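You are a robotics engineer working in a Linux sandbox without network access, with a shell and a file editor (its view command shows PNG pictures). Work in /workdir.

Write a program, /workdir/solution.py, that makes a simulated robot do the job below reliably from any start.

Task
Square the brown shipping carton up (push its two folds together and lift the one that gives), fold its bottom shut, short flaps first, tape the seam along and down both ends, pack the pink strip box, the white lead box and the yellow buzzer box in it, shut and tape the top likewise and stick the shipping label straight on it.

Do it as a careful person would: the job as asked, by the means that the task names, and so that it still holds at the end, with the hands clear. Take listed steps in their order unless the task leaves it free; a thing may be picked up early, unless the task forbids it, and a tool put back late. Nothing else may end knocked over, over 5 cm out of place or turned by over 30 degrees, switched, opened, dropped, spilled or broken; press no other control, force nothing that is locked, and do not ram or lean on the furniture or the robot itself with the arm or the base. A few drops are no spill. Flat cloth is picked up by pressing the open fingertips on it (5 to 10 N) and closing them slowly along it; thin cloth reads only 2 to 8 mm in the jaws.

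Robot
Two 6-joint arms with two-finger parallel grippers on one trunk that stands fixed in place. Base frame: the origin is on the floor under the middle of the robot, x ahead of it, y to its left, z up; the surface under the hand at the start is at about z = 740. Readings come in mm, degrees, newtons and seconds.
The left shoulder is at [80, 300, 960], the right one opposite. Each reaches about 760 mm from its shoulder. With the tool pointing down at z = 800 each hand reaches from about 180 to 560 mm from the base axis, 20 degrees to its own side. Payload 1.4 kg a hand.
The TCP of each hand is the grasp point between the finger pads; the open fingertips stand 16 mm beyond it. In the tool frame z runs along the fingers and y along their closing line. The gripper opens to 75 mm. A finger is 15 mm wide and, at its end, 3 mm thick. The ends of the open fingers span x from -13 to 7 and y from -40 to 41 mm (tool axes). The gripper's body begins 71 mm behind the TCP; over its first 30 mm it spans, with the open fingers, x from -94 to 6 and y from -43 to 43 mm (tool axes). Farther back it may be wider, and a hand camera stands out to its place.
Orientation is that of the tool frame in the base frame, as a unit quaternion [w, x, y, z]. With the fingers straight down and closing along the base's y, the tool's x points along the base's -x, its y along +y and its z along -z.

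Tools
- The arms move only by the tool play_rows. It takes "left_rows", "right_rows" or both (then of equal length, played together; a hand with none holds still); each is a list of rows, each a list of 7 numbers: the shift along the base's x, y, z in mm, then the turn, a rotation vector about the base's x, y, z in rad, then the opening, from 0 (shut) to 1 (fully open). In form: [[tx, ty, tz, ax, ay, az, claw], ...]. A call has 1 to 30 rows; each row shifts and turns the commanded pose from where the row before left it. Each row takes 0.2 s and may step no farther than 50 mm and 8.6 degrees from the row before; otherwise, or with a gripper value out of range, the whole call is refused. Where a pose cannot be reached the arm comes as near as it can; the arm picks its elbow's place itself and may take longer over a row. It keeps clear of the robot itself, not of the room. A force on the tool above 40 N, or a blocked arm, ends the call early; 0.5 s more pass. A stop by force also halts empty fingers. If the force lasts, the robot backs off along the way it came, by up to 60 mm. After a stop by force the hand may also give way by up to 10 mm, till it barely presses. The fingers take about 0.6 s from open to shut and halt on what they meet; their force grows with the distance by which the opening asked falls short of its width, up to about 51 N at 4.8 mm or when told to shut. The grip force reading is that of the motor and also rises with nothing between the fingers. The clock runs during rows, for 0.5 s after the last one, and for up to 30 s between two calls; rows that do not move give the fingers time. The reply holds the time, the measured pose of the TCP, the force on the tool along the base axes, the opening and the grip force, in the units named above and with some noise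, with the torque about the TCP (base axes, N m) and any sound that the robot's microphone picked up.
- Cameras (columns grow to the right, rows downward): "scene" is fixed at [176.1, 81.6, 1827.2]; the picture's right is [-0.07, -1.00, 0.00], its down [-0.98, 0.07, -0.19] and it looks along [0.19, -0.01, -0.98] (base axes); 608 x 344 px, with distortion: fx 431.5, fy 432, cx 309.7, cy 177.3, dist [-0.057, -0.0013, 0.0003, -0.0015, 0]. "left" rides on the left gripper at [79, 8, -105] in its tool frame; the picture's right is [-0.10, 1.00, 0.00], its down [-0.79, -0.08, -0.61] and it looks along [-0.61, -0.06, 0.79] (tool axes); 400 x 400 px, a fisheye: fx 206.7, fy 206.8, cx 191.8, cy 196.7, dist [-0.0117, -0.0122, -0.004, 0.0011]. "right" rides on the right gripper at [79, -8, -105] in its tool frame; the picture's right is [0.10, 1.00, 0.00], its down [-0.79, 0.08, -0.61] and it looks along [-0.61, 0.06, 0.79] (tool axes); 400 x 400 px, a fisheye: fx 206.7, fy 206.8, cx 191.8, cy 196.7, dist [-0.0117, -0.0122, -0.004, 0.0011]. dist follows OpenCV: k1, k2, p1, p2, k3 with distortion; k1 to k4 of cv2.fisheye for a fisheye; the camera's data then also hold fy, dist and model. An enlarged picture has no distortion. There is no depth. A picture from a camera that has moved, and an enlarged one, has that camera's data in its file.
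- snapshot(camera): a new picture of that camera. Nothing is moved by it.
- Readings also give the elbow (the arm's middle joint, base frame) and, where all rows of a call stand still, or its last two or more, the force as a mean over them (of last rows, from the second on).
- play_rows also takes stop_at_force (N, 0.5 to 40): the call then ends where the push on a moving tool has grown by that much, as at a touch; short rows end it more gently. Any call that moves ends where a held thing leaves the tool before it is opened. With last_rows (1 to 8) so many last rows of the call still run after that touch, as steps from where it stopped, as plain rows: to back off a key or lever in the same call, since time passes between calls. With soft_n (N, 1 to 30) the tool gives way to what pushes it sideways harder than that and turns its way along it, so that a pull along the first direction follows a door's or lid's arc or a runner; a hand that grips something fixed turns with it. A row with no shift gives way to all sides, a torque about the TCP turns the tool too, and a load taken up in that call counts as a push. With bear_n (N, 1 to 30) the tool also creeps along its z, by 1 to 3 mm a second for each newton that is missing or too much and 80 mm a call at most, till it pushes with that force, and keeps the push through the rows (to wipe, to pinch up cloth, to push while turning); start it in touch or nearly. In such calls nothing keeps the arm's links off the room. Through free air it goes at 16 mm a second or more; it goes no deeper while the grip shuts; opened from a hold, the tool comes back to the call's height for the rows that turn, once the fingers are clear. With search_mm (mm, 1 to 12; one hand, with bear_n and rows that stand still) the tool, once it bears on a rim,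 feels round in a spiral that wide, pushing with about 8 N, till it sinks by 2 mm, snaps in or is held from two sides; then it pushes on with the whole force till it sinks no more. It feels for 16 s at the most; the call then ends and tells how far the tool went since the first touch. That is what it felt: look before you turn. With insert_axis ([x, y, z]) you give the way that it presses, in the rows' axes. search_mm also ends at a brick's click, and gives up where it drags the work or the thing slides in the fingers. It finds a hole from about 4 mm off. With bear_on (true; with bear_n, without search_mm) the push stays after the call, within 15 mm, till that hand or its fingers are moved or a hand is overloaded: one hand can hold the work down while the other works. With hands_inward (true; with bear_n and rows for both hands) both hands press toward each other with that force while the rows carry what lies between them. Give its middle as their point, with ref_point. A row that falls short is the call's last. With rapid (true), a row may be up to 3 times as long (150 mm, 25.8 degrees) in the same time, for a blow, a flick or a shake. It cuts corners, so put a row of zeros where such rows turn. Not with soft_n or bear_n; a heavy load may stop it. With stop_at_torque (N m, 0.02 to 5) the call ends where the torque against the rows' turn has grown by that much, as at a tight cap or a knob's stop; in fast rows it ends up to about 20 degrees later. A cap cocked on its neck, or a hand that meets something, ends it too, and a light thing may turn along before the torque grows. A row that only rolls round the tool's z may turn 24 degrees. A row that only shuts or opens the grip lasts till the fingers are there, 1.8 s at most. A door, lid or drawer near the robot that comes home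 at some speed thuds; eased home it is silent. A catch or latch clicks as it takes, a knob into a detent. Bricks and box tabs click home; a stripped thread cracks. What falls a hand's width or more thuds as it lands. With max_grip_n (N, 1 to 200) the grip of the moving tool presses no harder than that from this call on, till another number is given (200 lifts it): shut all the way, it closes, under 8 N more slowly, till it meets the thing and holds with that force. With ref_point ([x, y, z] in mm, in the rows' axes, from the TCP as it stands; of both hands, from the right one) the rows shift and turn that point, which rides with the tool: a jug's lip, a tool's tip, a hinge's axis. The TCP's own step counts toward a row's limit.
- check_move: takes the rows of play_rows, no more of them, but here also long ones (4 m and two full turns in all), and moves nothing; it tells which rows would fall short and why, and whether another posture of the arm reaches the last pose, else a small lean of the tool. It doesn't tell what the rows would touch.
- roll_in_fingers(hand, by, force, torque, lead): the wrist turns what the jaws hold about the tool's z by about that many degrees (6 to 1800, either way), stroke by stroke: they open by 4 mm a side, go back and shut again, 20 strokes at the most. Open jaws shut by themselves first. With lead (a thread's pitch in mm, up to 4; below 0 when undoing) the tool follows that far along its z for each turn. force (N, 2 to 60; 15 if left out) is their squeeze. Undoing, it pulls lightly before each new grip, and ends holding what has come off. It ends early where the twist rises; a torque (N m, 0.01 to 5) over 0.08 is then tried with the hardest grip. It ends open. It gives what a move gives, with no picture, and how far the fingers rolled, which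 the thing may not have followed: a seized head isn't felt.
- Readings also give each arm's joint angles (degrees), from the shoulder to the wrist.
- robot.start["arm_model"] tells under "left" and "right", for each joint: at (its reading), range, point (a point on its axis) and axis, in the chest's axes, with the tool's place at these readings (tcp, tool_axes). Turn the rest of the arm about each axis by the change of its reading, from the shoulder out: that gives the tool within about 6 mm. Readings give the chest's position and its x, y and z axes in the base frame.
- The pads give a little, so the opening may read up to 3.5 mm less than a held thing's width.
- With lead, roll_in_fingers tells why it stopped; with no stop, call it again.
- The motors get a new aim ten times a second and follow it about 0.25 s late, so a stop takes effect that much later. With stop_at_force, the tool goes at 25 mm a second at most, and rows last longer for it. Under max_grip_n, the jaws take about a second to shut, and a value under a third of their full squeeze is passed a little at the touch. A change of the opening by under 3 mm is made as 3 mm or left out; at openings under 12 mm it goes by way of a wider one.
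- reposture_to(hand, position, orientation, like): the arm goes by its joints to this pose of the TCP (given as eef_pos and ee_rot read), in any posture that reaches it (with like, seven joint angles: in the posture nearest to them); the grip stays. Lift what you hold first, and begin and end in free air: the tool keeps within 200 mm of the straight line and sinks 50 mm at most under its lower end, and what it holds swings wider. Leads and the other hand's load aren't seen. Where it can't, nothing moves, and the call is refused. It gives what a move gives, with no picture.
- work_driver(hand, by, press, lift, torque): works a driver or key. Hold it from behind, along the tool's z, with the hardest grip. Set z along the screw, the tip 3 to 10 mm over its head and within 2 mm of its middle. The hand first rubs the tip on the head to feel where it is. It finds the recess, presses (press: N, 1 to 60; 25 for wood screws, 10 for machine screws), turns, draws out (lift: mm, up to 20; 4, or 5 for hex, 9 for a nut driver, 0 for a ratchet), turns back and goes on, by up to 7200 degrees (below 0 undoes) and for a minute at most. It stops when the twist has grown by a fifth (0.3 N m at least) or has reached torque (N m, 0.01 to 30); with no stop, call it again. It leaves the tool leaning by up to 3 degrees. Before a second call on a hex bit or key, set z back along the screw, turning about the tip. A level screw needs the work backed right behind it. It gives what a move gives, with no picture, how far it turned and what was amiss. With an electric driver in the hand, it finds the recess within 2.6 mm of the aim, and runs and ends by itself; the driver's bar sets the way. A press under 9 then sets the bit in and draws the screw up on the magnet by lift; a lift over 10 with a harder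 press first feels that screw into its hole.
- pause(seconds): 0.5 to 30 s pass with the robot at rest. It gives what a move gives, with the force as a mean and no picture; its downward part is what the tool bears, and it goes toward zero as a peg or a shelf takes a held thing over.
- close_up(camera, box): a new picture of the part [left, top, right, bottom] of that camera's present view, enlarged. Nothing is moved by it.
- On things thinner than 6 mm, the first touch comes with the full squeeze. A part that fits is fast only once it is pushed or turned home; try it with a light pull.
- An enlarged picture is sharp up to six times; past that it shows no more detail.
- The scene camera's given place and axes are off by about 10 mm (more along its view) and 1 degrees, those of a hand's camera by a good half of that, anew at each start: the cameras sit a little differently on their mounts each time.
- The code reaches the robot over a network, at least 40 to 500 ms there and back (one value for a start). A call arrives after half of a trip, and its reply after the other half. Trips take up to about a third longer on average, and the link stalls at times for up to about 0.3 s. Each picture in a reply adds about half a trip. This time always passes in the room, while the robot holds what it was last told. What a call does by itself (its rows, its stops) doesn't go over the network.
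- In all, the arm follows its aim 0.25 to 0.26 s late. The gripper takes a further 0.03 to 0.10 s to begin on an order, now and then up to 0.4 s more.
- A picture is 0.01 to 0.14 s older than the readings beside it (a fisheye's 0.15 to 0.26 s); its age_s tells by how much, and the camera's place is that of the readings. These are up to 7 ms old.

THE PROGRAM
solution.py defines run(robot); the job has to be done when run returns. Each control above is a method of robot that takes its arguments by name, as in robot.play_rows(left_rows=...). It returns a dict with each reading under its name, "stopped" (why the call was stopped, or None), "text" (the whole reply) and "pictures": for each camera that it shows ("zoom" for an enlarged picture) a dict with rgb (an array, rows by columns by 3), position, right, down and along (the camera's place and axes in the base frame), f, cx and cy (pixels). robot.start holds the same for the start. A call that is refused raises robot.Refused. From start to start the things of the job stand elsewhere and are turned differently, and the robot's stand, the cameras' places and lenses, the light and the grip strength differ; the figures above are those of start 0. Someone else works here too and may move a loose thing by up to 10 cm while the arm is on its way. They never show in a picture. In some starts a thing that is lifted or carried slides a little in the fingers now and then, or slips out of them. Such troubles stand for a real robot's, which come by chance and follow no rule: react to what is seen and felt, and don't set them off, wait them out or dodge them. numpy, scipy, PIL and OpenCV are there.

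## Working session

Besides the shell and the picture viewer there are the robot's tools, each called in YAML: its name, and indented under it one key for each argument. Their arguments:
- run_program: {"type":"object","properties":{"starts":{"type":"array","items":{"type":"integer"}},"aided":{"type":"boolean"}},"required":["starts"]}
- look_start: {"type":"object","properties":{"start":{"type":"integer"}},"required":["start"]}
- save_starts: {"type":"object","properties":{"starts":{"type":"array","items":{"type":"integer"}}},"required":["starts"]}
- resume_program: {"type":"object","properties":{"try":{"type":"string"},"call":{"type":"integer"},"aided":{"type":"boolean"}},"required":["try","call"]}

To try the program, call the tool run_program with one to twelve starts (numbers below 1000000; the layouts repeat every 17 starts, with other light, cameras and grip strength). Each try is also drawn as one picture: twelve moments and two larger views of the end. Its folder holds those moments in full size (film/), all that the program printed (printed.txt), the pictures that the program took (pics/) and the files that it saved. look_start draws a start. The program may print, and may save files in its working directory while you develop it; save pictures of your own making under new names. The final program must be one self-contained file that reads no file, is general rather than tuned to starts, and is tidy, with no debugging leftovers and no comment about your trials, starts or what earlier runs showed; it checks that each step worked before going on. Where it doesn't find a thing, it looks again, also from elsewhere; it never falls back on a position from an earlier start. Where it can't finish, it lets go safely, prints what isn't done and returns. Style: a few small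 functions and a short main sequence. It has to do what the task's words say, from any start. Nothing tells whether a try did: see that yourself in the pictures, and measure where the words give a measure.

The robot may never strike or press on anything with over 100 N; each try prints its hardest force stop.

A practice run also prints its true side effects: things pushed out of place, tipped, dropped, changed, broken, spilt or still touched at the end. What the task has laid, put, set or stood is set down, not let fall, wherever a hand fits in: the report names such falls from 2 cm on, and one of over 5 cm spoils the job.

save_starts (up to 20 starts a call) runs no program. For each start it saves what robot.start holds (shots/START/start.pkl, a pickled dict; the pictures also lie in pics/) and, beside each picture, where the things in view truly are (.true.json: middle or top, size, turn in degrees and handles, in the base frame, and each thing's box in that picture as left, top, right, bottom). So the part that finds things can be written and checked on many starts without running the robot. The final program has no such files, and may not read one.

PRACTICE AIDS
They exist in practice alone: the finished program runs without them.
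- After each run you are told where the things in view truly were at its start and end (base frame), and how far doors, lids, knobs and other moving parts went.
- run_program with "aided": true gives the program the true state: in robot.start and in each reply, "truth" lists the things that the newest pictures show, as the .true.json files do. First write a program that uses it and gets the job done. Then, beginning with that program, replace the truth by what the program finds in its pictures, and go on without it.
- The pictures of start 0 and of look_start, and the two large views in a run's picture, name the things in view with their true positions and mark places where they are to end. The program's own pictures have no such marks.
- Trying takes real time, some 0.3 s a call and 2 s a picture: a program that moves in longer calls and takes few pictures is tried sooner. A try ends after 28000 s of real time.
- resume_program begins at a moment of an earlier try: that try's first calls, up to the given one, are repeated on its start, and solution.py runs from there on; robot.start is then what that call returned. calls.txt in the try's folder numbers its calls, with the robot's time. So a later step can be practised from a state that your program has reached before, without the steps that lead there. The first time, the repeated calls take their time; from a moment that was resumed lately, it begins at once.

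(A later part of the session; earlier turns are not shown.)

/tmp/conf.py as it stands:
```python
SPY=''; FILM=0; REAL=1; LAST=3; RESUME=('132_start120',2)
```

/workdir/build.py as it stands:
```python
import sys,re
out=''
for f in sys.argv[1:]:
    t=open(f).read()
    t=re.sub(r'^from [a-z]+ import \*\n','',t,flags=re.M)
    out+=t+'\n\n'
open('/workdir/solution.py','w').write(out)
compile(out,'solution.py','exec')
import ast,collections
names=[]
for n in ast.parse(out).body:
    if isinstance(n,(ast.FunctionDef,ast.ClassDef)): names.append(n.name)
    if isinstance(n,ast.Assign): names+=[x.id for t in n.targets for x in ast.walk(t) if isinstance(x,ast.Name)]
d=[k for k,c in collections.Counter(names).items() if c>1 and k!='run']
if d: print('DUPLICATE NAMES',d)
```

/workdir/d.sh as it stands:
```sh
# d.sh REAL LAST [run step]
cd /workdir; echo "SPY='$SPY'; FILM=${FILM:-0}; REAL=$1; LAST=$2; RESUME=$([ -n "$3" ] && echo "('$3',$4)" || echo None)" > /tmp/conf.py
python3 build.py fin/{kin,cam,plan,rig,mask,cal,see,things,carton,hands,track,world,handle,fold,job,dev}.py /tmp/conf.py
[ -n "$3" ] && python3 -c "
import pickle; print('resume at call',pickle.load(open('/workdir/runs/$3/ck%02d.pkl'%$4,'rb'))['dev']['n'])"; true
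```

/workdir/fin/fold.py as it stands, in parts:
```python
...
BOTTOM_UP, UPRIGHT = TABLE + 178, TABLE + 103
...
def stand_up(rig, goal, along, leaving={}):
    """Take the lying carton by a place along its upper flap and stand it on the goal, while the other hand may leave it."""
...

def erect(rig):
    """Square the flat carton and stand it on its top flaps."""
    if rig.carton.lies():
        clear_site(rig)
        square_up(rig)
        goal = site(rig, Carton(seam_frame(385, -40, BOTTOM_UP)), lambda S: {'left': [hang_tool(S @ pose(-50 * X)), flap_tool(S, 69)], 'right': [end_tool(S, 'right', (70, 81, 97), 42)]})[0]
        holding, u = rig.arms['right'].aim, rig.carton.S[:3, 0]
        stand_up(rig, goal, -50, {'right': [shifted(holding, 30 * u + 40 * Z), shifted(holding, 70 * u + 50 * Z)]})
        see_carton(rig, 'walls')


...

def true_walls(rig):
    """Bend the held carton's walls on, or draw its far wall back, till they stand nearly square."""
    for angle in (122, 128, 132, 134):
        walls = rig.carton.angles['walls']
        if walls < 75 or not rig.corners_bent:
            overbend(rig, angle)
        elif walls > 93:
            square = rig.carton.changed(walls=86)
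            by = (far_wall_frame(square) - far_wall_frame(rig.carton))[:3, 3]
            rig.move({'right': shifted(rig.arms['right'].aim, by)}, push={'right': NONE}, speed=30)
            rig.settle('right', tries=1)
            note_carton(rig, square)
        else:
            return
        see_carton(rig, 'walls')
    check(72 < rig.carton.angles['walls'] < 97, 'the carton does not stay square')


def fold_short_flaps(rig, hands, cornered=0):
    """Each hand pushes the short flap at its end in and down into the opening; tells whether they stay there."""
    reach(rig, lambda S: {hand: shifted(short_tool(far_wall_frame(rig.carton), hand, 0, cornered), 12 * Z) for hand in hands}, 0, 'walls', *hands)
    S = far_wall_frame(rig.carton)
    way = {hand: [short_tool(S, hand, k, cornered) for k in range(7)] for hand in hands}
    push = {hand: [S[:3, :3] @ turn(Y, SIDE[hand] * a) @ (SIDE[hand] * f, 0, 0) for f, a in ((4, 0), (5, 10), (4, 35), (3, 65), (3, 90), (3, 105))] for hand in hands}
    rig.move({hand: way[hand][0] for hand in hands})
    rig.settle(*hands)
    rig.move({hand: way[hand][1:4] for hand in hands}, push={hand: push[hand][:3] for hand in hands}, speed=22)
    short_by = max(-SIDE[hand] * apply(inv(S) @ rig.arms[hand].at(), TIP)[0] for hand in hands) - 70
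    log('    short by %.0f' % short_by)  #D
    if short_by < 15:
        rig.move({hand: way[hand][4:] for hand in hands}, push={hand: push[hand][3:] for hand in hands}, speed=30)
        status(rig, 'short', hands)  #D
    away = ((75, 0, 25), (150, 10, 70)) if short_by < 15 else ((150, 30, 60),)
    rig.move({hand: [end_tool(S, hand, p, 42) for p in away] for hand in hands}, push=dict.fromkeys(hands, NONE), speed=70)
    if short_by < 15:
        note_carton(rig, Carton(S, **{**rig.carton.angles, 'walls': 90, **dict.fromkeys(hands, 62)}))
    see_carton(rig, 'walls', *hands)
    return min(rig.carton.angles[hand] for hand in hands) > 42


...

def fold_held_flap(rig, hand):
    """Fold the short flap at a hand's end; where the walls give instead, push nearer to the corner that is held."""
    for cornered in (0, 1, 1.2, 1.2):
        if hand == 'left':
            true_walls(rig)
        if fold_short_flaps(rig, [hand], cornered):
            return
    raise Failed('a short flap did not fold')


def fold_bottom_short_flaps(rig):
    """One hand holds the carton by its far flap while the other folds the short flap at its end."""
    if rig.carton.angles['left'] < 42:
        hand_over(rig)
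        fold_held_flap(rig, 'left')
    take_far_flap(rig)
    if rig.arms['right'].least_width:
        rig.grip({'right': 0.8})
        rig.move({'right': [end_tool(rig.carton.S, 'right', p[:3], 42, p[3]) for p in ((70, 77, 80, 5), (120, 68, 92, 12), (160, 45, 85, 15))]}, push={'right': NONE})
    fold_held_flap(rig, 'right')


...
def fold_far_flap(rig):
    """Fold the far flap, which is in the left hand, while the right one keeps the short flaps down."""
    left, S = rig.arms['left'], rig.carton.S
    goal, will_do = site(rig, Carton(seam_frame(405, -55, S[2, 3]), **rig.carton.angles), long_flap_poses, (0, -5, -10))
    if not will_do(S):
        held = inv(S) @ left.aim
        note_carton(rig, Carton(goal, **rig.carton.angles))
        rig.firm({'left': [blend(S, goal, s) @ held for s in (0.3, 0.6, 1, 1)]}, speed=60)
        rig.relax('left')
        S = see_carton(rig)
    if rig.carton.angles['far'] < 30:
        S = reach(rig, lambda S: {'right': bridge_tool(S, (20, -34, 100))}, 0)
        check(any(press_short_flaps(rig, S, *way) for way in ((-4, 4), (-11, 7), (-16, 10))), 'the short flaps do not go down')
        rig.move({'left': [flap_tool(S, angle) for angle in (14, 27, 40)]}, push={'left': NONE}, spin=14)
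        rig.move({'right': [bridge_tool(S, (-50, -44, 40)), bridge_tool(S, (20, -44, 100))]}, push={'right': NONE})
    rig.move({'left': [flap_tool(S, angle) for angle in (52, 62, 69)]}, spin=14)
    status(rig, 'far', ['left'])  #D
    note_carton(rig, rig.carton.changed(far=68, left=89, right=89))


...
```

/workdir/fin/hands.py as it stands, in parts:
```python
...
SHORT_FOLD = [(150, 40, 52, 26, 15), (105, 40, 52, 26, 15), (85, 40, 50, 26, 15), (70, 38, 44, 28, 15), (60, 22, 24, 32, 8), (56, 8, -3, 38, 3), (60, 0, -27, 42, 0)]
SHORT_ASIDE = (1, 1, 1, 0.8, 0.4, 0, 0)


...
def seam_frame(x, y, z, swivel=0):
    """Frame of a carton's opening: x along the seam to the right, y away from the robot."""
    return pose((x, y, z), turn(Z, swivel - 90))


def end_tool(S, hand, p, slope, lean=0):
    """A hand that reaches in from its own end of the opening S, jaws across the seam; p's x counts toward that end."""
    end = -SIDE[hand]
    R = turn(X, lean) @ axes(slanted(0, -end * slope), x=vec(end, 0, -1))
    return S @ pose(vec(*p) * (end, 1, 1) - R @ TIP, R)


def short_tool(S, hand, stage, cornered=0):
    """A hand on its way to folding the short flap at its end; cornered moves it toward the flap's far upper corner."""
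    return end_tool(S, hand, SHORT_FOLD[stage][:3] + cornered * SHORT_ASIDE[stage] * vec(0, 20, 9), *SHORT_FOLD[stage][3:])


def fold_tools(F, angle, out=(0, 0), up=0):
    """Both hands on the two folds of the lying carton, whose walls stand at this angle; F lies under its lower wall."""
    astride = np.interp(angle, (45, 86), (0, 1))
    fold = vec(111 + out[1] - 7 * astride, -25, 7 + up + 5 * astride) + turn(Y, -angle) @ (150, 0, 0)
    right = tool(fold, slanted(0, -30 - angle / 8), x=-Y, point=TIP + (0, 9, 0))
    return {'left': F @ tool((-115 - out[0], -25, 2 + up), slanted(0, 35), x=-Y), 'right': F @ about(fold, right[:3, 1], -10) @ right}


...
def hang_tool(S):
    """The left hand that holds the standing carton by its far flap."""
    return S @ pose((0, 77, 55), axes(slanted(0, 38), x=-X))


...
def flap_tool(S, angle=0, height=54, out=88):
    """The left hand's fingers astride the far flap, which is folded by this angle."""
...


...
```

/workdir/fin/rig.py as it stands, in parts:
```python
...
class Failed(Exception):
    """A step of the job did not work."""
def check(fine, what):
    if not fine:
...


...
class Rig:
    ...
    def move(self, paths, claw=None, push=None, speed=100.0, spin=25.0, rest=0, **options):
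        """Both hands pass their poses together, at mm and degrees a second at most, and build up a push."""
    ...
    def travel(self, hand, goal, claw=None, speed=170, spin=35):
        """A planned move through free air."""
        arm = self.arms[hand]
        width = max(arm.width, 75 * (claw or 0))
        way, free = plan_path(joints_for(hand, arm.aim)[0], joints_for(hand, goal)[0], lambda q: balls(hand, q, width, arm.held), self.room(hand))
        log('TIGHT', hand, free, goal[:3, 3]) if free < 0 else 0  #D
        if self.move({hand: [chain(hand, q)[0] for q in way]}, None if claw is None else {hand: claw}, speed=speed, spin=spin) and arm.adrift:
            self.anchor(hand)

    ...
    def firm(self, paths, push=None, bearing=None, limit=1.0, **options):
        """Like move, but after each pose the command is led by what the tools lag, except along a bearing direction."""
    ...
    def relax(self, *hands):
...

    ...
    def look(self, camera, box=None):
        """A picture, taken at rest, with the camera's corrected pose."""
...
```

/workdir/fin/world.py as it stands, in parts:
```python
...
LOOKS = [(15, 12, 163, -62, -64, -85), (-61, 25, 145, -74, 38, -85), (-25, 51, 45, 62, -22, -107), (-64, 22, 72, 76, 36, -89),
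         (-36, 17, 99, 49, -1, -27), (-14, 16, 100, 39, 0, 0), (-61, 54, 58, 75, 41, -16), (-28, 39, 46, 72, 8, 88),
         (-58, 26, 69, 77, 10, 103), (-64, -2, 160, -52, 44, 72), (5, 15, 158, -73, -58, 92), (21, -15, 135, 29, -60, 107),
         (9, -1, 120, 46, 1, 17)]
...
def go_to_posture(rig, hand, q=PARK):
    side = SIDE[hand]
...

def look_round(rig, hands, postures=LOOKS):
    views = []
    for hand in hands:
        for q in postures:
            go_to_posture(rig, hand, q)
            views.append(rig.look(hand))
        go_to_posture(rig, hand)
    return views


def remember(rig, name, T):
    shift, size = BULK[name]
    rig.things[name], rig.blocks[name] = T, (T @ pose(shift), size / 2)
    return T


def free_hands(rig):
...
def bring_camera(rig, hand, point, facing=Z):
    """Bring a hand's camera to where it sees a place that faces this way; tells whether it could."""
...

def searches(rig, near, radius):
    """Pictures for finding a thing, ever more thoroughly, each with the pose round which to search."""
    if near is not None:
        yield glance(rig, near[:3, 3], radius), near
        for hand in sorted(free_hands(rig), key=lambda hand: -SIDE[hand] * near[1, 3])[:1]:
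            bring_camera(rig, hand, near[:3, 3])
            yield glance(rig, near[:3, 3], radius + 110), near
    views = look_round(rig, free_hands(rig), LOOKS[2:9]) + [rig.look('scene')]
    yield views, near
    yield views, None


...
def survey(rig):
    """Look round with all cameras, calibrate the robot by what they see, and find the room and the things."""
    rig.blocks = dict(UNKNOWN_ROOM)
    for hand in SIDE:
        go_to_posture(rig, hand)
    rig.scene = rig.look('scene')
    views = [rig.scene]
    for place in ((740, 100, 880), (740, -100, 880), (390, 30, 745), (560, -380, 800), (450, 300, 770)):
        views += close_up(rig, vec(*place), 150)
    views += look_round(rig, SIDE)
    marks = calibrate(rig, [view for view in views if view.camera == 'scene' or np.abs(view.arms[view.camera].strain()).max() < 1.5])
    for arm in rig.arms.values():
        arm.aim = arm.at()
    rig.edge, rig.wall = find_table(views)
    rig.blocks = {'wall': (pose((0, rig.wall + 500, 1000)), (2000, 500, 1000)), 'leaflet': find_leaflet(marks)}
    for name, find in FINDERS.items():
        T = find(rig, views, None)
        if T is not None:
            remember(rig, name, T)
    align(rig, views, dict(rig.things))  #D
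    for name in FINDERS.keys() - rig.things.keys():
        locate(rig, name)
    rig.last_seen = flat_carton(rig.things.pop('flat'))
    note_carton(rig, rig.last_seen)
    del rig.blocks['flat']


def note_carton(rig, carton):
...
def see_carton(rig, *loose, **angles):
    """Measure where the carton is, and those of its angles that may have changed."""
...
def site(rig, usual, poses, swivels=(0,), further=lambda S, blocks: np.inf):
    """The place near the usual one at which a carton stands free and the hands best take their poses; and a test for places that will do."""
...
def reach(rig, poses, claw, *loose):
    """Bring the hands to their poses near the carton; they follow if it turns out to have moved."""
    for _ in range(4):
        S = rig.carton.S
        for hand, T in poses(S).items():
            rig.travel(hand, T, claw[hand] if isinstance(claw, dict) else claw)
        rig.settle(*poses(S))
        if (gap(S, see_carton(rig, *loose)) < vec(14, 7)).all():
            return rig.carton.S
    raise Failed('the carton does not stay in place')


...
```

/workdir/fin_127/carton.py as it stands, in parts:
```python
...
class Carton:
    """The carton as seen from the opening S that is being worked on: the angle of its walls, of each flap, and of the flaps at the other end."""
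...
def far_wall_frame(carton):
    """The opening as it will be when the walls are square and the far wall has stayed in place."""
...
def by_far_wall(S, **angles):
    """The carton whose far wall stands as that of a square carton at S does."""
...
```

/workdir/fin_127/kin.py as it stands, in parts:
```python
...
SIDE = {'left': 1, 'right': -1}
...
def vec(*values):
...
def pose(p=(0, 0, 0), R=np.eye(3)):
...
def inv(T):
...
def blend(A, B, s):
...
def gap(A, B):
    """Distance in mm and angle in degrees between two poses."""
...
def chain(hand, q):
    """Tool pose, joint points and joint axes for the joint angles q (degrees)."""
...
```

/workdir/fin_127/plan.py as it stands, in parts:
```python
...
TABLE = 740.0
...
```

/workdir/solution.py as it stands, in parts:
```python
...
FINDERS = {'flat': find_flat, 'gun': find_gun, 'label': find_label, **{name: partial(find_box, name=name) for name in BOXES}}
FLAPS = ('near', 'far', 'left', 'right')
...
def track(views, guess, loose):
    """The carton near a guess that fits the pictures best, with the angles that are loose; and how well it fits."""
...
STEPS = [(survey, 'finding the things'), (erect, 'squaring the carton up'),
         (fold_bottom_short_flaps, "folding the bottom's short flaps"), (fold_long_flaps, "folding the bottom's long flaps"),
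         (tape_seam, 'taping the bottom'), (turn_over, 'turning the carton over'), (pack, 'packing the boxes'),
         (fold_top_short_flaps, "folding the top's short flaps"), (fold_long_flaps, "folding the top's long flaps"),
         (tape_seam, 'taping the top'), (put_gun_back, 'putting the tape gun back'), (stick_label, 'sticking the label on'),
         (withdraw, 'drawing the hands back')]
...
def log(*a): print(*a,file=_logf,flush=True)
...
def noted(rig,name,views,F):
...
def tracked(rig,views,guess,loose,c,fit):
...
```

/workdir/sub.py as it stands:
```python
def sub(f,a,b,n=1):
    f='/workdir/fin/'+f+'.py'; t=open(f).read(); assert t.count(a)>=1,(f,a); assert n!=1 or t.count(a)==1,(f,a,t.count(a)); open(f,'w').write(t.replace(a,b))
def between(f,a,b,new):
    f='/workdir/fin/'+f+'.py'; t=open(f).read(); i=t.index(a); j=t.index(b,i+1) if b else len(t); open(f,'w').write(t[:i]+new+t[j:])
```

```bash
cd /workdir && cat runs/12[2-9]_*/log.txt runs/13[02]_*/log.txt | grep -c "'l', 'l', 'l'\|lllll\|rrrrr\|'r', 'r', 'r'"; grep -l "'l', 'l', 'l', 'l', 'l'\|lllll" runs/1[12]?_*/log.txt runs/13[02]_*/log.txt | head -20;  cat runs/12[2-9]_*/log.txt runs/13[02]_*/log.txt | grep TIGHT | head
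python3 - <<'E'
from sub import *
between('hands','def short_tool','def fold_tools','''def short_tool(S, hand, stage, aside=0):
    """A hand on its way to folding the short flap at its end, so much nearer to the far flap."""
    x, y, z, slope, lean = SHORT_FOLD[stage]
    return end_tool(S, hand, (x, y + aside * y / 40, z), slope, lean)


''')
sub('hands','SHORT_ASIDE = (1, 1, 1, 0.8, 0.4, 0, 0)\n','')
sub('fold','hands, cornered=0)','hands, aside=0)')
sub('fold','hand, 0, cornered)','hand, 0, aside)')
sub('fold','hand, k, cornered)','hand, k, aside)')
between('fold','def fold_held_flap','def fold_bottom_short_flaps','''def fold_held_flap(rig, hand):
    """Fold the short flap at a hand's end, pushing near the far corner so that the flap gives rather than the walls."""
    for aside in (14, 19, 22, 19):
        if hand == 'left':
            true_walls(rig)
        if fold_short_flaps(rig, [hand], aside):
            return
    raise Failed('a short flap did not fold')


''')
sub('fold','''def erect(rig):''','''def standing_site(rig):
    def poses(S):
        return {'left': [hang_tool(S @ pose(-50 * X)), flap_tool(S, 69)], 'right': [end_tool(S, 'right', (70, 81, 97), 42)]}
    return site(rig, Carton(seam_frame(385, -40, BOTTOM_UP)), poses)[0]


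def erect(rig):''')
between('fold',"        goal = site(rig, Carton(seam_frame(385, -40, BOTTOM_UP))","        holding, u","")
sub('fold','stand_up(rig, goal, -50,','stand_up(rig, standing_site(rig), -50,')
sub('fold','''def true_walls(rig):
    """Bend the held carton's walls on, or draw its far wall back, till they stand nearly square."""
    for angle in (122, 128, 132, 134):
        walls = rig.carton.angles['walls']
''','''def carry_carton(rig, hand, goal, *loose):
    """Move the standing carton by the far flap, which is in this hand."""
    S = far_wall_frame(rig.carton)
    held = inv(S) @ rig.arms[hand].aim
    note_carton(rig, by_far_wall(goal, **rig.carton.angles))
    rig.firm({hand: [blend(S, goal, s) @ held for s in (0.3, 0.6, 1, 1)]}, speed=60)
    rig.relax(hand)
    return see_carton(rig, *loose)


def true_walls(rig):
    """Bend the held carton's walls on, or draw its far wall back, till they stand nearly square."""
    for angle in (122, 128, 132, 134):
        if gap(far_wall_frame(rig.carton), standing_site(rig))[0] > 45:
            carry_carton(rig, 'right', standing_site(rig), 'walls')
        walls = rig.carton.angles['walls']
''')
between('fold',"    left, S = rig.arms['left'], rig.carton.S\n    goal, will_do = site(rig, Carton(seam_frame(405","    if rig.carton.angles['far'] < 30:","""    S = rig.carton.S
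    goal, will_do = site(rig, Carton(seam_frame(405, -55, S[2, 3]), **rig.carton.angles), long_flap_poses, (0, -5, -10))
    if not will_do(S):
        S = carry_carton(rig, 'left', goal)
""")
between('world','def look_round','def remember','''def look_round(rig):
    views = []
    for hand in SIDE:
        for q in LOOKS:
            go_to_posture(rig, hand, q)
            views.append(rig.look(hand))
        go_to_posture(rig, hand)
    return views


''')
sub('world','look_round(rig, SIDE)','look_round(rig)')
sub('world','''def searches(rig, near, radius):''','''def look_over_table(rig):
    """Pictures of the whole table, by the free hands in turn, from high up."""
    for hand in free_hands(rig):
        go_to_posture(rig, hand)
    views = [rig.look('scene')]
    for hand in free_hands(rig):
        for x, y in ((330, 400), (520, 380), (500, 150), (340, 100)):
            if bring_camera(rig, hand, vec(x, SIDE[hand] * y, TABLE + 150)):
                views.append(rig.look(hand))
        go_to_posture(rig, hand)
    return views


def searches(rig, near, radius):''')
sub('world',"views = look_round(rig, free_hands(rig), LOOKS[2:9]) + [rig.look('scene')]","views = look_over_table(rig)")
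sub('rig','''        if self.move({hand: [chain(hand, q)[0] for q in way]}''','''        check(free > -25, 'the %s hand finds no free way' % hand)
        if self.move({hand: [chain(hand, q)[0] for q in way]}''')
E
cat fin/things.py | sed -n 60,160p
```

```text
13
runs/119_start19/log.txt
runs/124_start46/log.txt
runs/127_start72/log.txt
runs/127_start83/log.txt
TIGHT left -13.723472777955024 [ 294.5  -39.  1016.6]
TIGHT left -8.952397160380855 [344.2  65.2 917.1]
TIGHT left -26.377749500642512 [349.1 -15.4 878.3]
TIGHT left -28.93979001691519 [ 545.5  117.4 1031.7]
TIGHT left -3.245996533376598 [349.1 -15.4 878.3]
TIGHT left -6.349936957057437 [ 545.5  117.4 1031.7]
TIGHT left -3.245996533376598 [349.1 -15.4 878.3]
TIGHT left -6.349936957057437 [ 545.5  117.4 1031.7]
    if score > 2.9:
        return fit_outline(views, shifted(T, -size[2] / 2 * Z), [block(size)], {**SOLID, 'grey': 1 if name == 'white' else 0},
                           others=[apply(B, CUBE * BOXES[other] / 2) for other, B in others.items() if B[2, 3] > T[2, 3] - 35])


def find_flat(rig, views, near):
    """The flat carton's middle, with x from its short panel to its printed one."""
    grid = area(FLAT[2], near, rig.edge - 60, 330)
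    T, score = best_place(grid, [(overhead(views, CARD, grid), oblong(FLAT, 20), 250)], range(0, 180, 6))
    log('    flat score %.2f' % score)  #D
    if score > 0.8:
        T = fit_outline(views, shifted(T, -FLAT[2] / 2 * Z), tiles(FLAT, (7, 5, 1)), CARD)
        if near is not None:
            return slid(T, (0, 0, 180 * (T[:3, 0] @ near[:3, 0] < 0)))
        ink = 0
        for view in best_views(views, T[:3, 3], 10):
            strip = lattice(shifted(T, 7 * Z), (150, 28), 1.5)
            dark = cv2.morphologyEx(resample(view, view.rgb[..., 1], strip), cv2.MORPH_BLACKHAT, np.ones((9, 9)))
            seen = cv2.erode(resample(view, view.free * (colours(view)['card'] > 0.3), strip), np.ones((5, 5)))
            ink += seen[:, -60:].mean() * seen[:, :60].mean() * ((dark * seen)[:, -60:].mean() - (dark * seen)[:, :60].mean())
        log('    ink %.1f' % ink)  #D
        return slid(T, (0, 0, 180 * (ink < 0)))


def find_gun(rig, views, near):
    grid = area(45, near, rig.edge - 60, 260)
    layers = [(overhead(views, ROLL, grid), oblong((96, 96), 18, (36, 8)), 130), (overhead(views, {'red': 1}, grid), oblong((120, 28), 0, (-90, -17)), 160)]
    T, score = best_place(grid, layers, range(0, 360, 8))
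    log('    gun score %.2f' % score)  #D
    if score > 1.0:
        return fit_outline(views, shifted(T, -16 * Z), GUN_PARTS, RED)


def held_gun(view, G):
    """The pose of the gun in the hand, by its red disc; a disc that has sunk far shows that the gun has sagged about the fingers."""
    middle, score = GUN_PARTS[0].mean(0), outline_score([view], {**RED, 'pink': 1}, G[:3, 3], [])
    x = climb(lambda x: score(apply(G @ pose(x), GUN_PARTS[:1])), vec(3, 3, 5))
    return G @ pose(x * (1, 0, 1)) @ about(middle, Y, 1 + 0.55 * max(0, -x[2] - 4.5))


def covered(views, weights, T, size):
    """How much of a level oblong shows these colours."""
    return overhead(views, weights, lattice(T, size[:2] / 2 - 6, 4)).mean()


def tape_contrast(view, F, half):
    """Along a face of the carton, how much more orange or shiny its middle is than its sides; nan where it is not seen."""
    colours(view)
    grid = lattice(F, (half, 48), 4)
    seen = resample(view, view.free, grid) * (units(view.T[:3, 3] - grid) @ F[:3, 2] > 0.3)
    logs = 100 * np.log(resample(view, cv2.GaussianBlur(view.rgb.astype(np.float32), (0, 0), 1), grid) + 2)
    more = np.median(logs[9:16], 0) - np.median(np.r_[logs[:4], logs[-4:]], 0)
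    return np.where(seen.min(0) > 0.9, np.maximum(np.abs(more[:, 0] - more[:, 2]), more.mean(1) - 3), np.nan)


def bare_lengths(views, S):
    """The millimetres without tape down the left end, along the seam and down the right end of the opening S."""
    faces = [(S @ pose((-114, 0, -20), turn(Y, -90)), 14), (S @ pose(3 * Z), 102), (S @ pose((114, 0, -20), turn(Y, 90)), 14)]
    lengths = []
    for F, half in faces:
        contrast = np.array([tape_contrast(view, F, half) for view in views])
        near = np.isfinite(contrast[[view.camera != 'scene' for view in views]]).any(0)
        lengths.append(4 * (near & ~(contrast > 11).any(0)).sum())
    return lengths


def label_on(views, S):
    """The label's pose in the frame S of the carton's top, or None."""
    grid = lattice(pose(S[:3, 3] + 3 * Z), (190, 190), 3)
    top = (np.abs(apply(inv(S), grid)[..., :2]) < (125, 90)).all(-1)
    T, score = best_place(grid, [(overhead(views, {'white': 1}, grid) * top, oblong(LABEL, 12), 85)], range(0, 180, 3))
    log('    label on top %.2f' % score)  #D
    return inv(S) @ T if score > 0.3 else None


def label_skew(view, S):
    """Degrees by which the far corner of a label that lies on the top S is turned from the seam; 0 if no corner shows."""
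    paper = resample(view, colours(view)['grey'], lattice(S @ pose((-40, -52, 3)), (32, 23), 0.7))
    across, along = np.gradient(cv2.GaussianBlur(paper, (0, 0), 2))
    strength = along ** 2 + across ** 2
    edges = (strength * np.exp(4j * np.arctan2(across, along))).sum()
    log('    skew %.1f clear %.2f strong %.1f' % (np.degrees(np.angle(edges)) / 4, abs(edges) / strength.sum(), abs(edges)))  #D
    return np.degrees(np.angle(edges)) / 4 * (abs(edges) > 0.65 * strength.sum() + 1)


def find_label(rig, views, near):
    """The label's middle, with x from its free end into the feeder."""
    grid = area(LABEL_HEIGHT, near, rig.edge)
    feeder = overhead(views, {'grey': 2, 'white': -2}, grid)
    T, score = best_place(grid, [(overhead(views, PAPER, grid), oblong(LABEL, 14), 85), (feeder, oblong((118, 118), 0, (25, 0)), 110)], range(0, 360, 8))
    log('    label score %.2f' % score)  #D
    if score > 1.5:
        return fit_outline(views, T, [block(LABEL)], PAPER, (10, 10, 6, 4))


FINDERS = {'flat': find_flat, 'gun': find_gun, 'label': find_label, **{name: partial(find_box, name=name) for name in BOXES}}
```

```bash
cd /workdir && bash d.sh 1 3 132_start120 2
cat >> solution.py <<'E'
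FAIR_FIT=0.0
_f=fold_short_flaps
def fold_short_flaps(rig,hands,aside=0):
    global FILM
    FILM=6 if 'left' in hands else 0
    try: return _f(rig,hands,aside)
    finally: FILM=0
def probe(rig):
    V=look_over_table(rig); log('views',[v.camera[0] for v in V])
    for n in list(rig.things):
        noted(rig,n,V,FINDERS[n](rig,V,None))
    c,fit=track(V,rig.carton,FLAPS); tracked(rig,V,rig.carton,FLAPS,c,fit)
STEPS[4]=(probe,''); LAST=4
E
```

```text
resume at call 217
```

resume_program:
  try: "132_start120"
  call: 217
  aided: true

```text
start 120: the program ran to its end; ended at 573 s after 193 calls; force stops 0; side effects: none; picture: runs/136_start120/film.png
truly, at the start (base frame, mm): brown shipping carton middle [414.0, 28.0, 742.0], turned -85.0 degrees; pink strip box middle [407.0, 228.0, 758.0], turned -69.0 degrees; brown shipping carton inside top [370.0, 24.0, 818.0], turned -85.0 degrees; white lead box middle [397.0, 392.0, 759.0], turned -108.0 degrees; yellow buzzer box middle [522.0, 283.0, 757.0], turned -89.0 degrees; shipping label middle [536.0, -283.0, 815.0], turned -85.0 degrees; brown shipping carton left bottom flap middle [327.0, 56.0, 748.0], turned to 0.0 degrees (shut 90.0, open 0.0); brown shipping carton left wall middle [412.0, 63.0, 748.0], turned to 2.0 degrees (shut 90.0, open 0.0); brown shipping carton front bottom flap middle [326.0, 21.0, 742.0], turned to 0.0 degrees (shut 90.0, open 0.0); brown shipping carton left top flap middle [496.0, 69.0, 748.0], turned to 0.0 degrees (shut 90.0, open 0.0); brown shipping carton front top flap middle [503.0, 35.0, 742.0], turned to 0.0 degrees (shut 90.0, open 0.0); red tape gun middle [537.0, -466.0, 769.0], turned 0.0 degrees; label feeder middle [562.0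, -281.0, 777.0], turned -85.0 degrees; brown shipping carton back bottom flap middle [338.0, -129.0, 751.0], turned to 0.0 degrees (shut 90.0, open 0.0); brown shipping carton back wall middle [426.0, -122.0, 751.0], turned to 178.0 degrees (shut 90.0, open 0.0); brown shipping carton back top flap middle [515.0, -115.0, 751.0], turned to 0.0 degrees (shut 90.0, open 0.0)
truly, at the end (base frame, mm): brown shipping carton middle [343.0, -66.0, 866.0], turned -88.0 degrees; pink strip box middle [348.0, 492.0, 758.0], turned 1.0 degrees; brown shipping carton inside top [420.0, -64.0, 911.0], turned -88.0 degrees; white lead box middle [397.0, 392.0, 759.0], turned -108.0 degrees; yellow buzzer box middle [493.0, 373.0, 757.0], turned 1.0 degrees; shipping label middle [536.0, -283.0, 815.0], turned -85.0 degrees; brown shipping carton right bottom flap middle [422.0, -138.0, 915.0], turned to 86.7 degrees (shut 90.0, open 0.0); brown shipping carton right wall middle [423.0, -176.0, 866.0], turned to 89.8 degrees (shut 90.0, open 0.0); brown shipping carton front bottom flap middle [371.0, -65.0, 944.0], turned to 45.7 degrees (shut 90.0, open 0.0); brown shipping carton right top flap middle [423.0, -176.0, 782.0], turned to -0.0 degrees (shut 90.0, open 0.0); brown shipping carton back bottom flap middle [469.0, -63.0, 944.0], turned to 46.1 degrees (shut 90.0, open 0.0); brown shipping carton left wall middle [417.0, 48.0, 866.0], turned to 89.8 degrees (shut 90.0, open 0.0); label feeder middle [562.0, -281.0, 777.0], turned -85.0 degrees; brown shipping carton left bottom flap middle [418.0, 10.0, 915.0], turned to 86.7 degrees (shut 90.0, open 0.0); brown shipping carton back wall middle [497.0, -62.0, 866.0], turned to 90.2 degrees (shut 90.0, open 0.0); brown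 shipping carton front top flap middle [344.0, -66.0, 778.0], turned to 1.0 degrees (shut 90.0, open 0.0)
truly, parts that move: brown shipping carton left bottom flap turns from 90 (shut) to 0 (open) degrees: 0 at the start, 0 to 108.1 on the way, 86.7 at the end; brown shipping carton left wall turns from 90 (shut) to 0 (open) degrees: 2 at the start, 2 to 131.6 on the way, 89.8 at the end; brown shipping carton front bottom flap turns from 90 (shut) to 0 (open) degrees: 0 at the start, -1.9 to 90.3 on the way, 45.7 at the end; brown shipping carton left top flap turns from 90 (shut) to 0 (open) degrees: 0 at the start, -0.9 to 0 on the way, -0.7 at the end; brown shipping carton front top flap turns from 90 (shut) to 0 (open) degrees: 0 at the start, 0 to 2 on the way, 1 at the end; brown shipping carton back bottom flap turns from 90 (shut) to 0 (open) degrees: 0 at the start, -2.5 to 89.2 on the way, 46.1 at the end; brown shipping carton back wall turns from 90 (shut) to 0 (open) degrees: 178 at the start, 48.4 to 178 on the way, 90.2 at the end; brown shipping carton back top flap turns from 90 (shut) to 0 (open) degrees: 0 at the start, -0.7 to 4.6 on the way, 1.1 at the end
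```

```bash
cd /workdir && grep -v "   near" runs/136_start120/log.txt | cut -c1-170 | head -80
```

```text
== 2 fold_bottom_short_flaps call 217 t302
   #12 t311 slr [393.4  26.4 918. ] yaw -0.6 tip 0 w=42 n=0 f=0 l=0 r=0 fit 0.08 | off [-1.6 -1.2] -0.4 f-4 tip 4
   flap t320 r at [447.9 -82.8 972.6] err [ 3.2 -0.3 -1.3] 0.3deg F [ 5.4 -0.3  4. ] w 2.6
   #13 t325 slr [392.2  24.3 918. ] yaw -0.8 tip 0 w=42 n=0 f=0 l=0 r=0 fit 0.10 | off [-2.2 -4.1] 0.3  tip 3
site (-10, 20, 0) worth 10
   #14 t343 slr [370.1  -4.1 918. ] yaw -1.7 tip 0 w=70 n=0 f=0 l=0 r=0 fit 0.07 | off [-2.8 -2.3] -0.5  tip 3
site (-10, 20, 0) worth 10
   #15 t361 slr [371.2 -14.9 918. ] yaw -0.6 tip 0 w=79 n=0 f=0 l=0 r=0 fit 0.09 | off [ 1.2 -2.4] 1.0  tip 3
site (-10, 20, 0) worth 10
     spy  16 [369.8 -12.5 920.2] yaw -1.4 tip 3 w=80 n=0 f=2 l=1 r=-1 L [-128.   50.   67.] [-4.  1. -1.] R [56. 75. 44.] [ 2. -1.  2.]
     spy  17 [369.7 -12.5 920.1] yaw -1.4 tip 3 w=80 n=0 f=2 l=1 r=-1 L [-137.   54.   64.] [-4.  1. -2.] R [56. 75. 44.] [ 2. -0.  3.]
     spy  18 [369.7 -12.5 920.1] yaw -1.4 tip 3 w=80 n=0 f=2 l=1 r=-1 L [-135.   50.   63.] [-0. -0. -2.] R [56. 75. 44.] [ 2. -1.  3.]
     spy  19 [369.7 -12.4 920.1] yaw -1.4 tip 3 w=80 n=0 f=2 l=1 r=-1 L [-132.   48.   64.] [ 0.  1. -2.] R [56. 75. 44.] [ 2. -1.  4.]
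   #20 t374 slr [369.9 -14.9 918. ] yaw -0.4 tip 0 w=78 n=0 f=0 l=2 r=0 fit 0.15 | off [ 0.4 -2.4] 1.0  tip 2
     spy  21 [369.3 -12.3 919.9] yaw -1.4 tip 2 w=80 n=0 f=2 l=1 r=-1 L [-134.   45.   51.] [ 4. -0.  1.] R [56. 75. 44.] [ 3. -1.  3.]
     spy  22 [369.2 -12.3 919.9] yaw -1.4 tip 2 w=80 n=0 f=2 l=1 r=-1 L [-132.   52.   53.] [ 5. -1.  0.] R [56. 75. 44.] [2. 0. 4.]
     spy  23 [369.2 -12.3 919.7] yaw -1.4 tip 2 w=80 n=0 f=2 l=1 r=-1 L [-133.   52.   54.] [ 4. -0.  0.] R [56. 75. 44.] [ 1. -0.  2.]
     spy  24 [369.2 -12.3 919.7] yaw -1.4 tip 2 w=80 n=0 f=2 l=1 r=-1 L [-135.   49.   52.] [ 4. -1.  0.] R [56. 75. 44.] [ 1. -0.  3.]
     spy  25 [368.8 -14.6 919.7] yaw -1.4 tip 2 w=82 n=0 f=2 l=6 r=-1 L [-111.   49.   55.] [-4.  4. -1.] R [53. 76. 44.] [ 2. -1.  3.]
     spy  26 [366.6 -32.6 919.1] yaw -1.3 tip 2 w=95 n=0 f=1 l=15 r=-1 L [-107.   55.   54.] [-4.  8. -0.] R [35. 77. 44.] [ 1. -2.  4.]
     spy  27 [365.7 -32.1 917.4] yaw -1.3 tip 0 w=94 n=0 f=-0 l=38 r=-1 L [-81.  55.  45.] [0. 4. 4.] R [37. 78. 44.] [ 1. -2.  5.]
     spy  28 [365.1 -31.6 917.4] yaw -1.3 tip 0 w=94 n=0 f=-0 l=44 r=-1 L [-76.  55.  41.] [0. 4. 3.] R [38. 79. 44.] [ 1. -0.  4.]
    short by 4
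     spy  29 [362.6 -22.1 916.8] yaw -1.4 tip 0 w=87 n=-1 f=-1 l=61 r=-1 L [-57.  52.  30.] [3. 2. 5.] R [47. 80. 44.] [1. 0. 6.]
     spy  30 [358.3 -22.8 916.8] yaw -1.4 tip 0 w=87 n=-2 f=-2 l=83 r=-1 L [-52.  51.  11.] [5. 0. 6.] R [46. 80. 44.] [ 0. -1.  6.]
     spy  31 [359.4 -22.7 916.9] yaw -1.4 tip 0 w=87 n=-2 f=-2 l=108 r=-1 L [-49.  16. -15.] [ 0. -0.  5.] R [46. 80. 44.] [ 1. -1.  3.]
   short t396 l at [376.7  39.5 911.6] err [ 7.9 -3.4 10.7] 3.6deg F [ 0.1 -0.5  4.8] w 0.0
     spy  32 [361.6 -21.3 917.1] yaw -1.4 tip 0 w=86 n=-2 f=-1 l=61 r=-1 L [-82.   8.  35.] [-0. -1. -2.] R [48. 79. 44.] [ 0. -1.  3.]
     spy  33 [361.8 -21.3 917.2] yaw -1.3 tip 0 w=86 n=-2 f=-1 l=61 r=-1 L [-141.   16.   70.] [-1. -1. -2.] R [47. 79. 44.] [-0. -1.  4.]
   #34 t402 slr [361.9 -23.4 918. ] yaw -1.7 tip 0 w=87 n=0 f=0 l=63 r=0 fit 0.25 | off [ 0.1 -2.1] -0.4  tip 0
   #35 t408 slr [363.2 -23.8 918. ] yaw -1.7 tip 0 w=87 n=0 f=1 l=63 r=0 fit 0.24 | off [ 1.2 -2.5] -0.4  tip 0
   flap t414 l at [444.9  78.6 973.6] err [-0.4  0.8 -1.3] 0.3deg F [-1.7  0.6 -0.7] w 2.8
   #36 t423 slr [365.1 -22.1 918. ] yaw -2.4 tip 0 w=86 n=0 f=1 l=63 r=-5 fit 0.32 | off [ 1.4 -0.9] -0.8  tip 1
    short by -1
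   short t436 r at [361.  -97.4 898.7] err [-0.6  2.6 -2.2] 1.0deg F [-0.4  3.3  3.9] w 0.0
   #37 t440 slr [361.5 -23.1 918. ] yaw -2.2 tip 0 w=86 n=0 f=1 l=63 r=71 fit 0.37 | off [ 2.6 -1.9] -0.5 l+6 tip 0
== 3 fold_long_flaps call 326 t440
site (0, 0, 0) worth 10
   #38 t447 slr [411.  -49.8 918. ] yaw 0.2 tip 0 w=86 n=0 f=1 l=63 r=71 fit 0.34 | off [ 1.4 -1.4] -0.7 l+6 tip 0
   #39 t459 slr [412.1 -51.3 918. ] yaw 0.2 tip 0 w=86 n=0 f=1 l=63 r=71 fit 0.39 | off [ 2.1 -2.2] -0.7 l+6 tip 0
   bridge t466 r at [369.2  -0.6 931. ] err [-2.  -1.8 -2.1] 0.8deg F [ 0.3 -0.3  6.3] w 0.0
   far t475 l at [436.4  53.7 937.4] err [ 0.8  0.9 -1. ] 1.0deg F [0.9 0.3 3.8] w 2.8
   #40 t484 slr [414.3 -51.2 918. ] yaw 0.4 tip 0 w=86 n=1 f=70 l=89 r=89 fit 0.33 | off [ 0.1 -1.1] -0.3  tip 0
   #41 t500 slr [417.2 -52.9 918. ] yaw 2.3 tip 0 w=86 n=65 f=68 l=89 r=89 fit 0.21 | off [ 1.3 -2.7] 1.2 n+12 tip 0
   #42 t511 slr [422.7 -71.7 918. ] yaw 1.8 tip 0 w=86 n=47 f=46 l=89 r=89 fit 0.26 | off [ 1.8 -4. ] 0.8  tip 0
== 4 probe call 380 t511
camera left (-40, 15, 40, 230) 10 0.97
camera left (-60, 15, 40, 230) 10 0.97
camera left (-40, 15, 80, 230) 10 0.97
camera left (-100, 15, 40, 230) 10 0.97
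camera right (-100, 15, 40, 230) 10 0.97
camera right (-80, 15, 40, 230) 10 0.97
camera right (80, 15, -40, 230) 9 0.97
camera right (-40, 15, 40, 230) 10 0.97
views ['s', 'l', 'l', 'l', 'l', 'r', 'r', 'r', 'r']
    gun score 1.98
   #43 t573 gun [ 535. -469.] -0 err [1.2 1.4] 0.5 ['s', 'l', 'l', 'l', 'l', 'r', 'r', 'r', 'r']
    label score 2.23
   #44 t573 label [ 536. -286.] 5 err [1.4 1.5] 0.4 ['s', 'l', 'l', 'l', 'l', 'r', 'r', 'r', 'r']
    yellow score 4.41 1.85 1.22
   #45 t573 yellow [498. 369.] -0 err [-0.   0.2] -0.5 ['s', 'l', 'l', 'l', 'l', 'r', 'r', 'r', 'r']
    pink score 4.40 -0.18 1.57
   #46 t573 pink [355. 489.] 1 err [ 0.9 -0.4] 0.7 ['s', 'l', 'l', 'l', 'l', 'r', 'r', 'r', 'r']
    white score 3.64 0.12 1.23
   #47 t573 white [404. 388.] 72 err [ 1.1 -0.3] 0.3 ['s', 'l', 'l', 'l', 'l', 'r', 'r', 'r', 'r']
   #48 t573 sllllrrrr [421.8 -69.2 918. ] yaw 1.3 tip 0 w=86 n=47 f=47 l=88 r=88 fit 0.46 | off [ 1.  -1.5] 0.3  tip 0
DONE t573
call 410
```

```bash
cd /workdir && python3 - <<'E'
from sub import *
sub('fold','(14, 19, 22, 19)','(18, 22, 22, 14)')
E
awk '/== 1 /,/== 2 /' runs/132_start134/log.txt | grep -v "score\| gun \| label \| yellow \| pink \| white \|arrived\|grip t" | cut -c1-190 | head -70; grep -n "limit" runs/132_start134/trace.txt | cut -c1-330;  grep -n -B3 -A2 "limit" runs/132_start129/trace.txt | cut -c1-260
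```

```text
== 1 erect call 88 t103
     to (240, 370, 60) 10
     to (360, 475, 180) 10
site (-60, 0, 0) worth -3
   #6 t191 slr [263.8 -30.5 744.5] yaw -30.0 tip 0 w=0 n=0 f=0 l=0 r=0 fit 0.28 | off [ 0.9 -0.3] 0.5  tip 0
   drawn t200 l at [331.3  68.3 767.5] err [ 7.7 -1.2  0.7] 2.6deg F [-1.5  2.5  6.1] w 0.0
   drawn t200 r at [ 376.2 -124.5  768.7] err [ -6.2 -10.3   1.9] 2.8deg F [0.2 1.7 7.8] w 0.0
   #7 t204 slr [287.8 -32.  745.5] yaw -5.5 tip 0 w=1 n=0 f=0 l=0 r=0 fit 0.31 | off [ 0.6 -0.6] -0.1  tip 0
   #8 t210 slr [287.7 -31.3 745. ] yaw -5.5 tip 0 w=1 n=0 f=0 l=0 r=0 fit 0.33 | off [ 0.4 -0. ] -0.1  tip 0
   drawn t218 l at [315.6  67.9 767.2] err [-11.8   6.5   0.4] 2.7deg F [-1.9  2.3  8.3] w 0.0
   drawn t218 r at [ 345.6 -127.6  769.1] err [1.  3.4 2.3] 0.8deg F [-2.1  2.   7.9] w 0.0
   #9 t221 slr [284.6 -33.1 744.6] yaw 6.1 tip 0 w=0 n=0 f=0 l=0 r=0 fit 0.29 | off [ 0.6 -0.2] 0.0  tip 0
   #10 t229 slr [284.3 -32.7 747.6] yaw 6.0 tip 0 w=3 n=0 f=0 l=0 r=0 fit 0.30 | off [0.2 0.2] 0.0  tip 0
   touch t238 l at [277.3 178.9 754.5] err [-7.2 -0.3 -0.6] 1.3deg F [-1.4  1.6  8.2] w 0.0
   touch t238 r at [ 325.7 -235.7  770.7] err [  2.2 -20.2  15. ] 6.3deg F [-10.5 -14.9  21.4] w 12.2
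STOP stopped in row 4 (right hand): the force on the tool passed its limit at 40 N (the readings are from after the stop); the commanded pose is now the measured one [] []
    span 1 33
    span 7 124
    span 12 123
    span 18 103
    span 25 87
    span 45 79
    span 70 102
    span 86 128
   squared t251 l at [292.5 177.3 755.1] err [ 7.9 -1.9  0. ] 1.7deg F [ 1.4 -2.6 -0.6] w 0.0
   squared t251 r at [302.7 -68.4 907.6] err [-6.   6.7  0.3] 2.1deg F [-1.  -2.1 -0.8] w 12.1
   left off t254 l at [281.7 225.2 754.9] err [ 1.9  1.2 -0.1] 0.9deg F [-1.9 -2.2  1.7] w 0.0
   left off t254 r at [300.6 -83.6 881.5] err [ -8.1  -8.5 -22.8] 5.2deg F [-0.6 -0.2  1.5] w 12.1
   #11 t257 slr [284.8 -33.7 744.8] yaw 6.1 tip 0 w=1 n=0 f=0 l=0 r=0 fit 0.35 | off [ 0.8 -0.7] 0.1  tip 0
   #12 t260 slr [284.4 -33.6 745.7] yaw 6.0 tip 0 w=1 n=0 f=0 l=0 r=0 fit 0.37 | off [ 0.3 -0.7] 0.0  tip 0
site (-60, 0, 0) worth -3
   #13 t268 slr [284.5 -32.5 747.2] yaw 6.0 tip 0 w=2 n=0 f=0 l=0 r=0 fit 0.31 | off [0.4 0.5] -0.0  tip 0
   touch t277 l at [282.9 179.  754.7] err [-2.   0.5 -0.4] 0.9deg F [-1.   1.3  6. ] w 0.0
   touch t277 r at [ 322.  -233.7  770.5] err [ -1.7 -17.6  14.9] 6.2deg F [-10.3 -16.1  20.6] w 12.2
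    span 1 143
    span 7 147
    span 12 146
    span 18 107
    span 25 88
    span 45 80
    span 70 102
    span 86 129
   squared t290 l at [285.1 172.7 754.8] err [ 0.2 -5.9 -0.2] 1.6deg F [ 0.1 -1.9  1.9] w 0.0
   squared t290 r at [304.  -68.5 907.6] err [-5.   7.2  0.3] 1.8deg F [-0.9 -1.5 -1.2] w 12.1
   left off t292 l at [280.  220.8 754.6] err [-0.2 -2.5 -0.5] 1.4deg F [-1.2 -2.8  2.4] w 0.0
   left off t292 r at [301.6 -83.6 882.2] err [ -7.3  -7.9 -22.1] 5.1deg F [-0.5  0.2  1.4] w 12.1
   #14 t295 slr [284.9 -33.6 744.8] yaw 6.1 tip 0 w=1 n=0 f=0 l=0 r=0 fit 0.35 | off [ 0.8 -0.7] 0.1  tip 0
   #15 t298 slr [284.5 -33.7 745.4] yaw 6.1 tip 0 w=1 n=0 f=0 l=0 r=0 fit 0.38 | off [ 0.4 -0.7] 0.0  tip 0
site (-60, 0, 0) worth -3
   #16 t306 slr [284.6 -32.4 747.4] yaw 6.0 tip 0 w=3 n=0 f=0 l=0 r=0 fit 0.30 | off [0.5 0.6] 0.0  tip 0
   touch t315 l at [282.1 179.9 754.7] err [-2.7  0.5 -0.3] 0.9deg F [-0.5  0.2  7.3] w 0.0
   touch t315 r at [ 322.6 -232.7  770.6] err [ -1.2 -17.4  14.9] 6.1deg F [-11.5 -15.8  21.6] w 12.2
    span 1 158
    span 7 161
    span 12 160
    span 18 106
    span 25 87
    span 45 79
    span 70 102
    span 86 129
   squared t328 l at [281.8 173.3 754.6] err [-3.  -6.2 -0.5] 1.6deg F [ 0.9 -0.9  2.5] w 0.0
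   squared t328 r at [303.1 -67.9 906.5] err [-5.8  6.9 -0.8] 1.9deg F [-0.8 -1.1 -1.4] w 12.1
   left off t331 l at [278.8 222.1 754.6] err [-1.2 -2.1 -0.5] 1.0deg F [-2.1 -1.3  2.6] w 0.0
   left off t331 r at [300.8 -83.  880.3] err [ -8.1  -8.2 -23.9] 5.4deg F [ 0.2 -0.6  1.1] w 12.1
   #17 t334 slr [284.8 -33.6 744.6] yaw 6.1 tip 0 w=0 n=0 f=0 l=0 r=0 fit 0.35 | off [ 0.7 -0.6] 0.0  tip 0
   #18 t337 slr [284.4 -33.7 745.6] yaw 6.0 tip 0 w=1 n=0 f=0 l=0 r=0 fit 0.38 | off [ 0.3 -0.8] 0.0  tip 0
site (-60, 0, 0) worth -3
   #19 t345 slr [284.4 -32.5 747.4] yaw 6.0 tip 0 w=3 n=0 f=0 l=0 r=0 fit 0.31 | off [0.3 0.4] 0.0  tip 0
STOP stopped in row 8 (right hand): the force on the tool passed its limit at 40 N (the readings are from after the stop); the commanded pose is now the measured one [] []
   touch t353 l at [275.1 179.1 755.3] err [0. 0. 0.] 0.0deg F [-0.5  1.3  1.9] w 0.0
139:194 t239.8 5 move<push_to<push_folds | l q [ -7.7  28.3 141.7   0.  -35.1 -13.9] trail [ -2.1   0.5  -1.   -3.6 -10.7  -2.6] F [ 0.1 -0.3 -0.7 -9.  -4.   2. ] w 0.0 g 40 | r q [ -2.4  24.8 134.2  13.3  31.9   4.2] trail [ 4.8  2.9 -0.2  2.6 18.8  0.3] F [ -1.   -1.2   2.5 -23.  -50.  -24. ] w 11.9 g 0 stopped in row 4 (right
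215:297 t353.4 11 move<push_folds<square_up | l q [ -7.2  27.2 141.8   3.3 -30.2 -14.4] trail [ 0.4  2.3  0.3 -1.4 -1.2  1.8] F [-0.5  1.3  1.9  0.  -5.   0. ] w 0.0 g 41 | r q [ -3.8  27.6 133.6  14.4  29.2  -0.4] trail [ 4.4  0.3  1.4 -4.4  3.8  3.6] F [ -1.3   0.8   2.2 -10.  -13.   -3. ] w 12.1 g 1 stopped in row 8 (right ha
676-908 t1106.9 0 glance<searches<locate 
677-910 t1109.0 6 move<take_label<stick_label | r q [  0.   47.8 107.  -34.   -4.   89.6] trail [-0.2  1.5 -1.   1.   0.2 -0.3] F [-5.  -0.7  2.6  5.  -8.   3. ] w 39.8 g 0 
678-911 t1109.8 1 settle<take_label<stick_label | r q [ -0.2  48.3 106.9 -33.4  -3.8  89.6] trail [-0.5  1.5 -0.9  0.7  1.5 -0.3] F [-4.6 -0.3  1.9  0.  -6.  -3. ] w 39.8 g 0 
679:912 t1110.8 1 grip<take_label<stick_label | r q [ -0.5  47.6 107.  -35.   -2.4  90.1] trail [-0.2  2.2 -1.   2.3  0.1 -0.8] F [-0.8 -0.7  2.5  9.  -7.   8. ] w 0.1 g 60 stopped in row 1 (right hand): the force on the tool passed its limit at 40 N (the read
680-913 t1114.0 13 move<take_label<stick_label | r q [  0.2  26.2 121.6 -31.8  -4.6  89.5] trail [-0.  -1.6  0.4 -0.7  0.3 -0.5] F [ 3.7 -0.6 -1.6  4.  -2.   3. ] w 0.1 g 60 
681-914 t1115.1 0 peek<labellog<take_label 
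```

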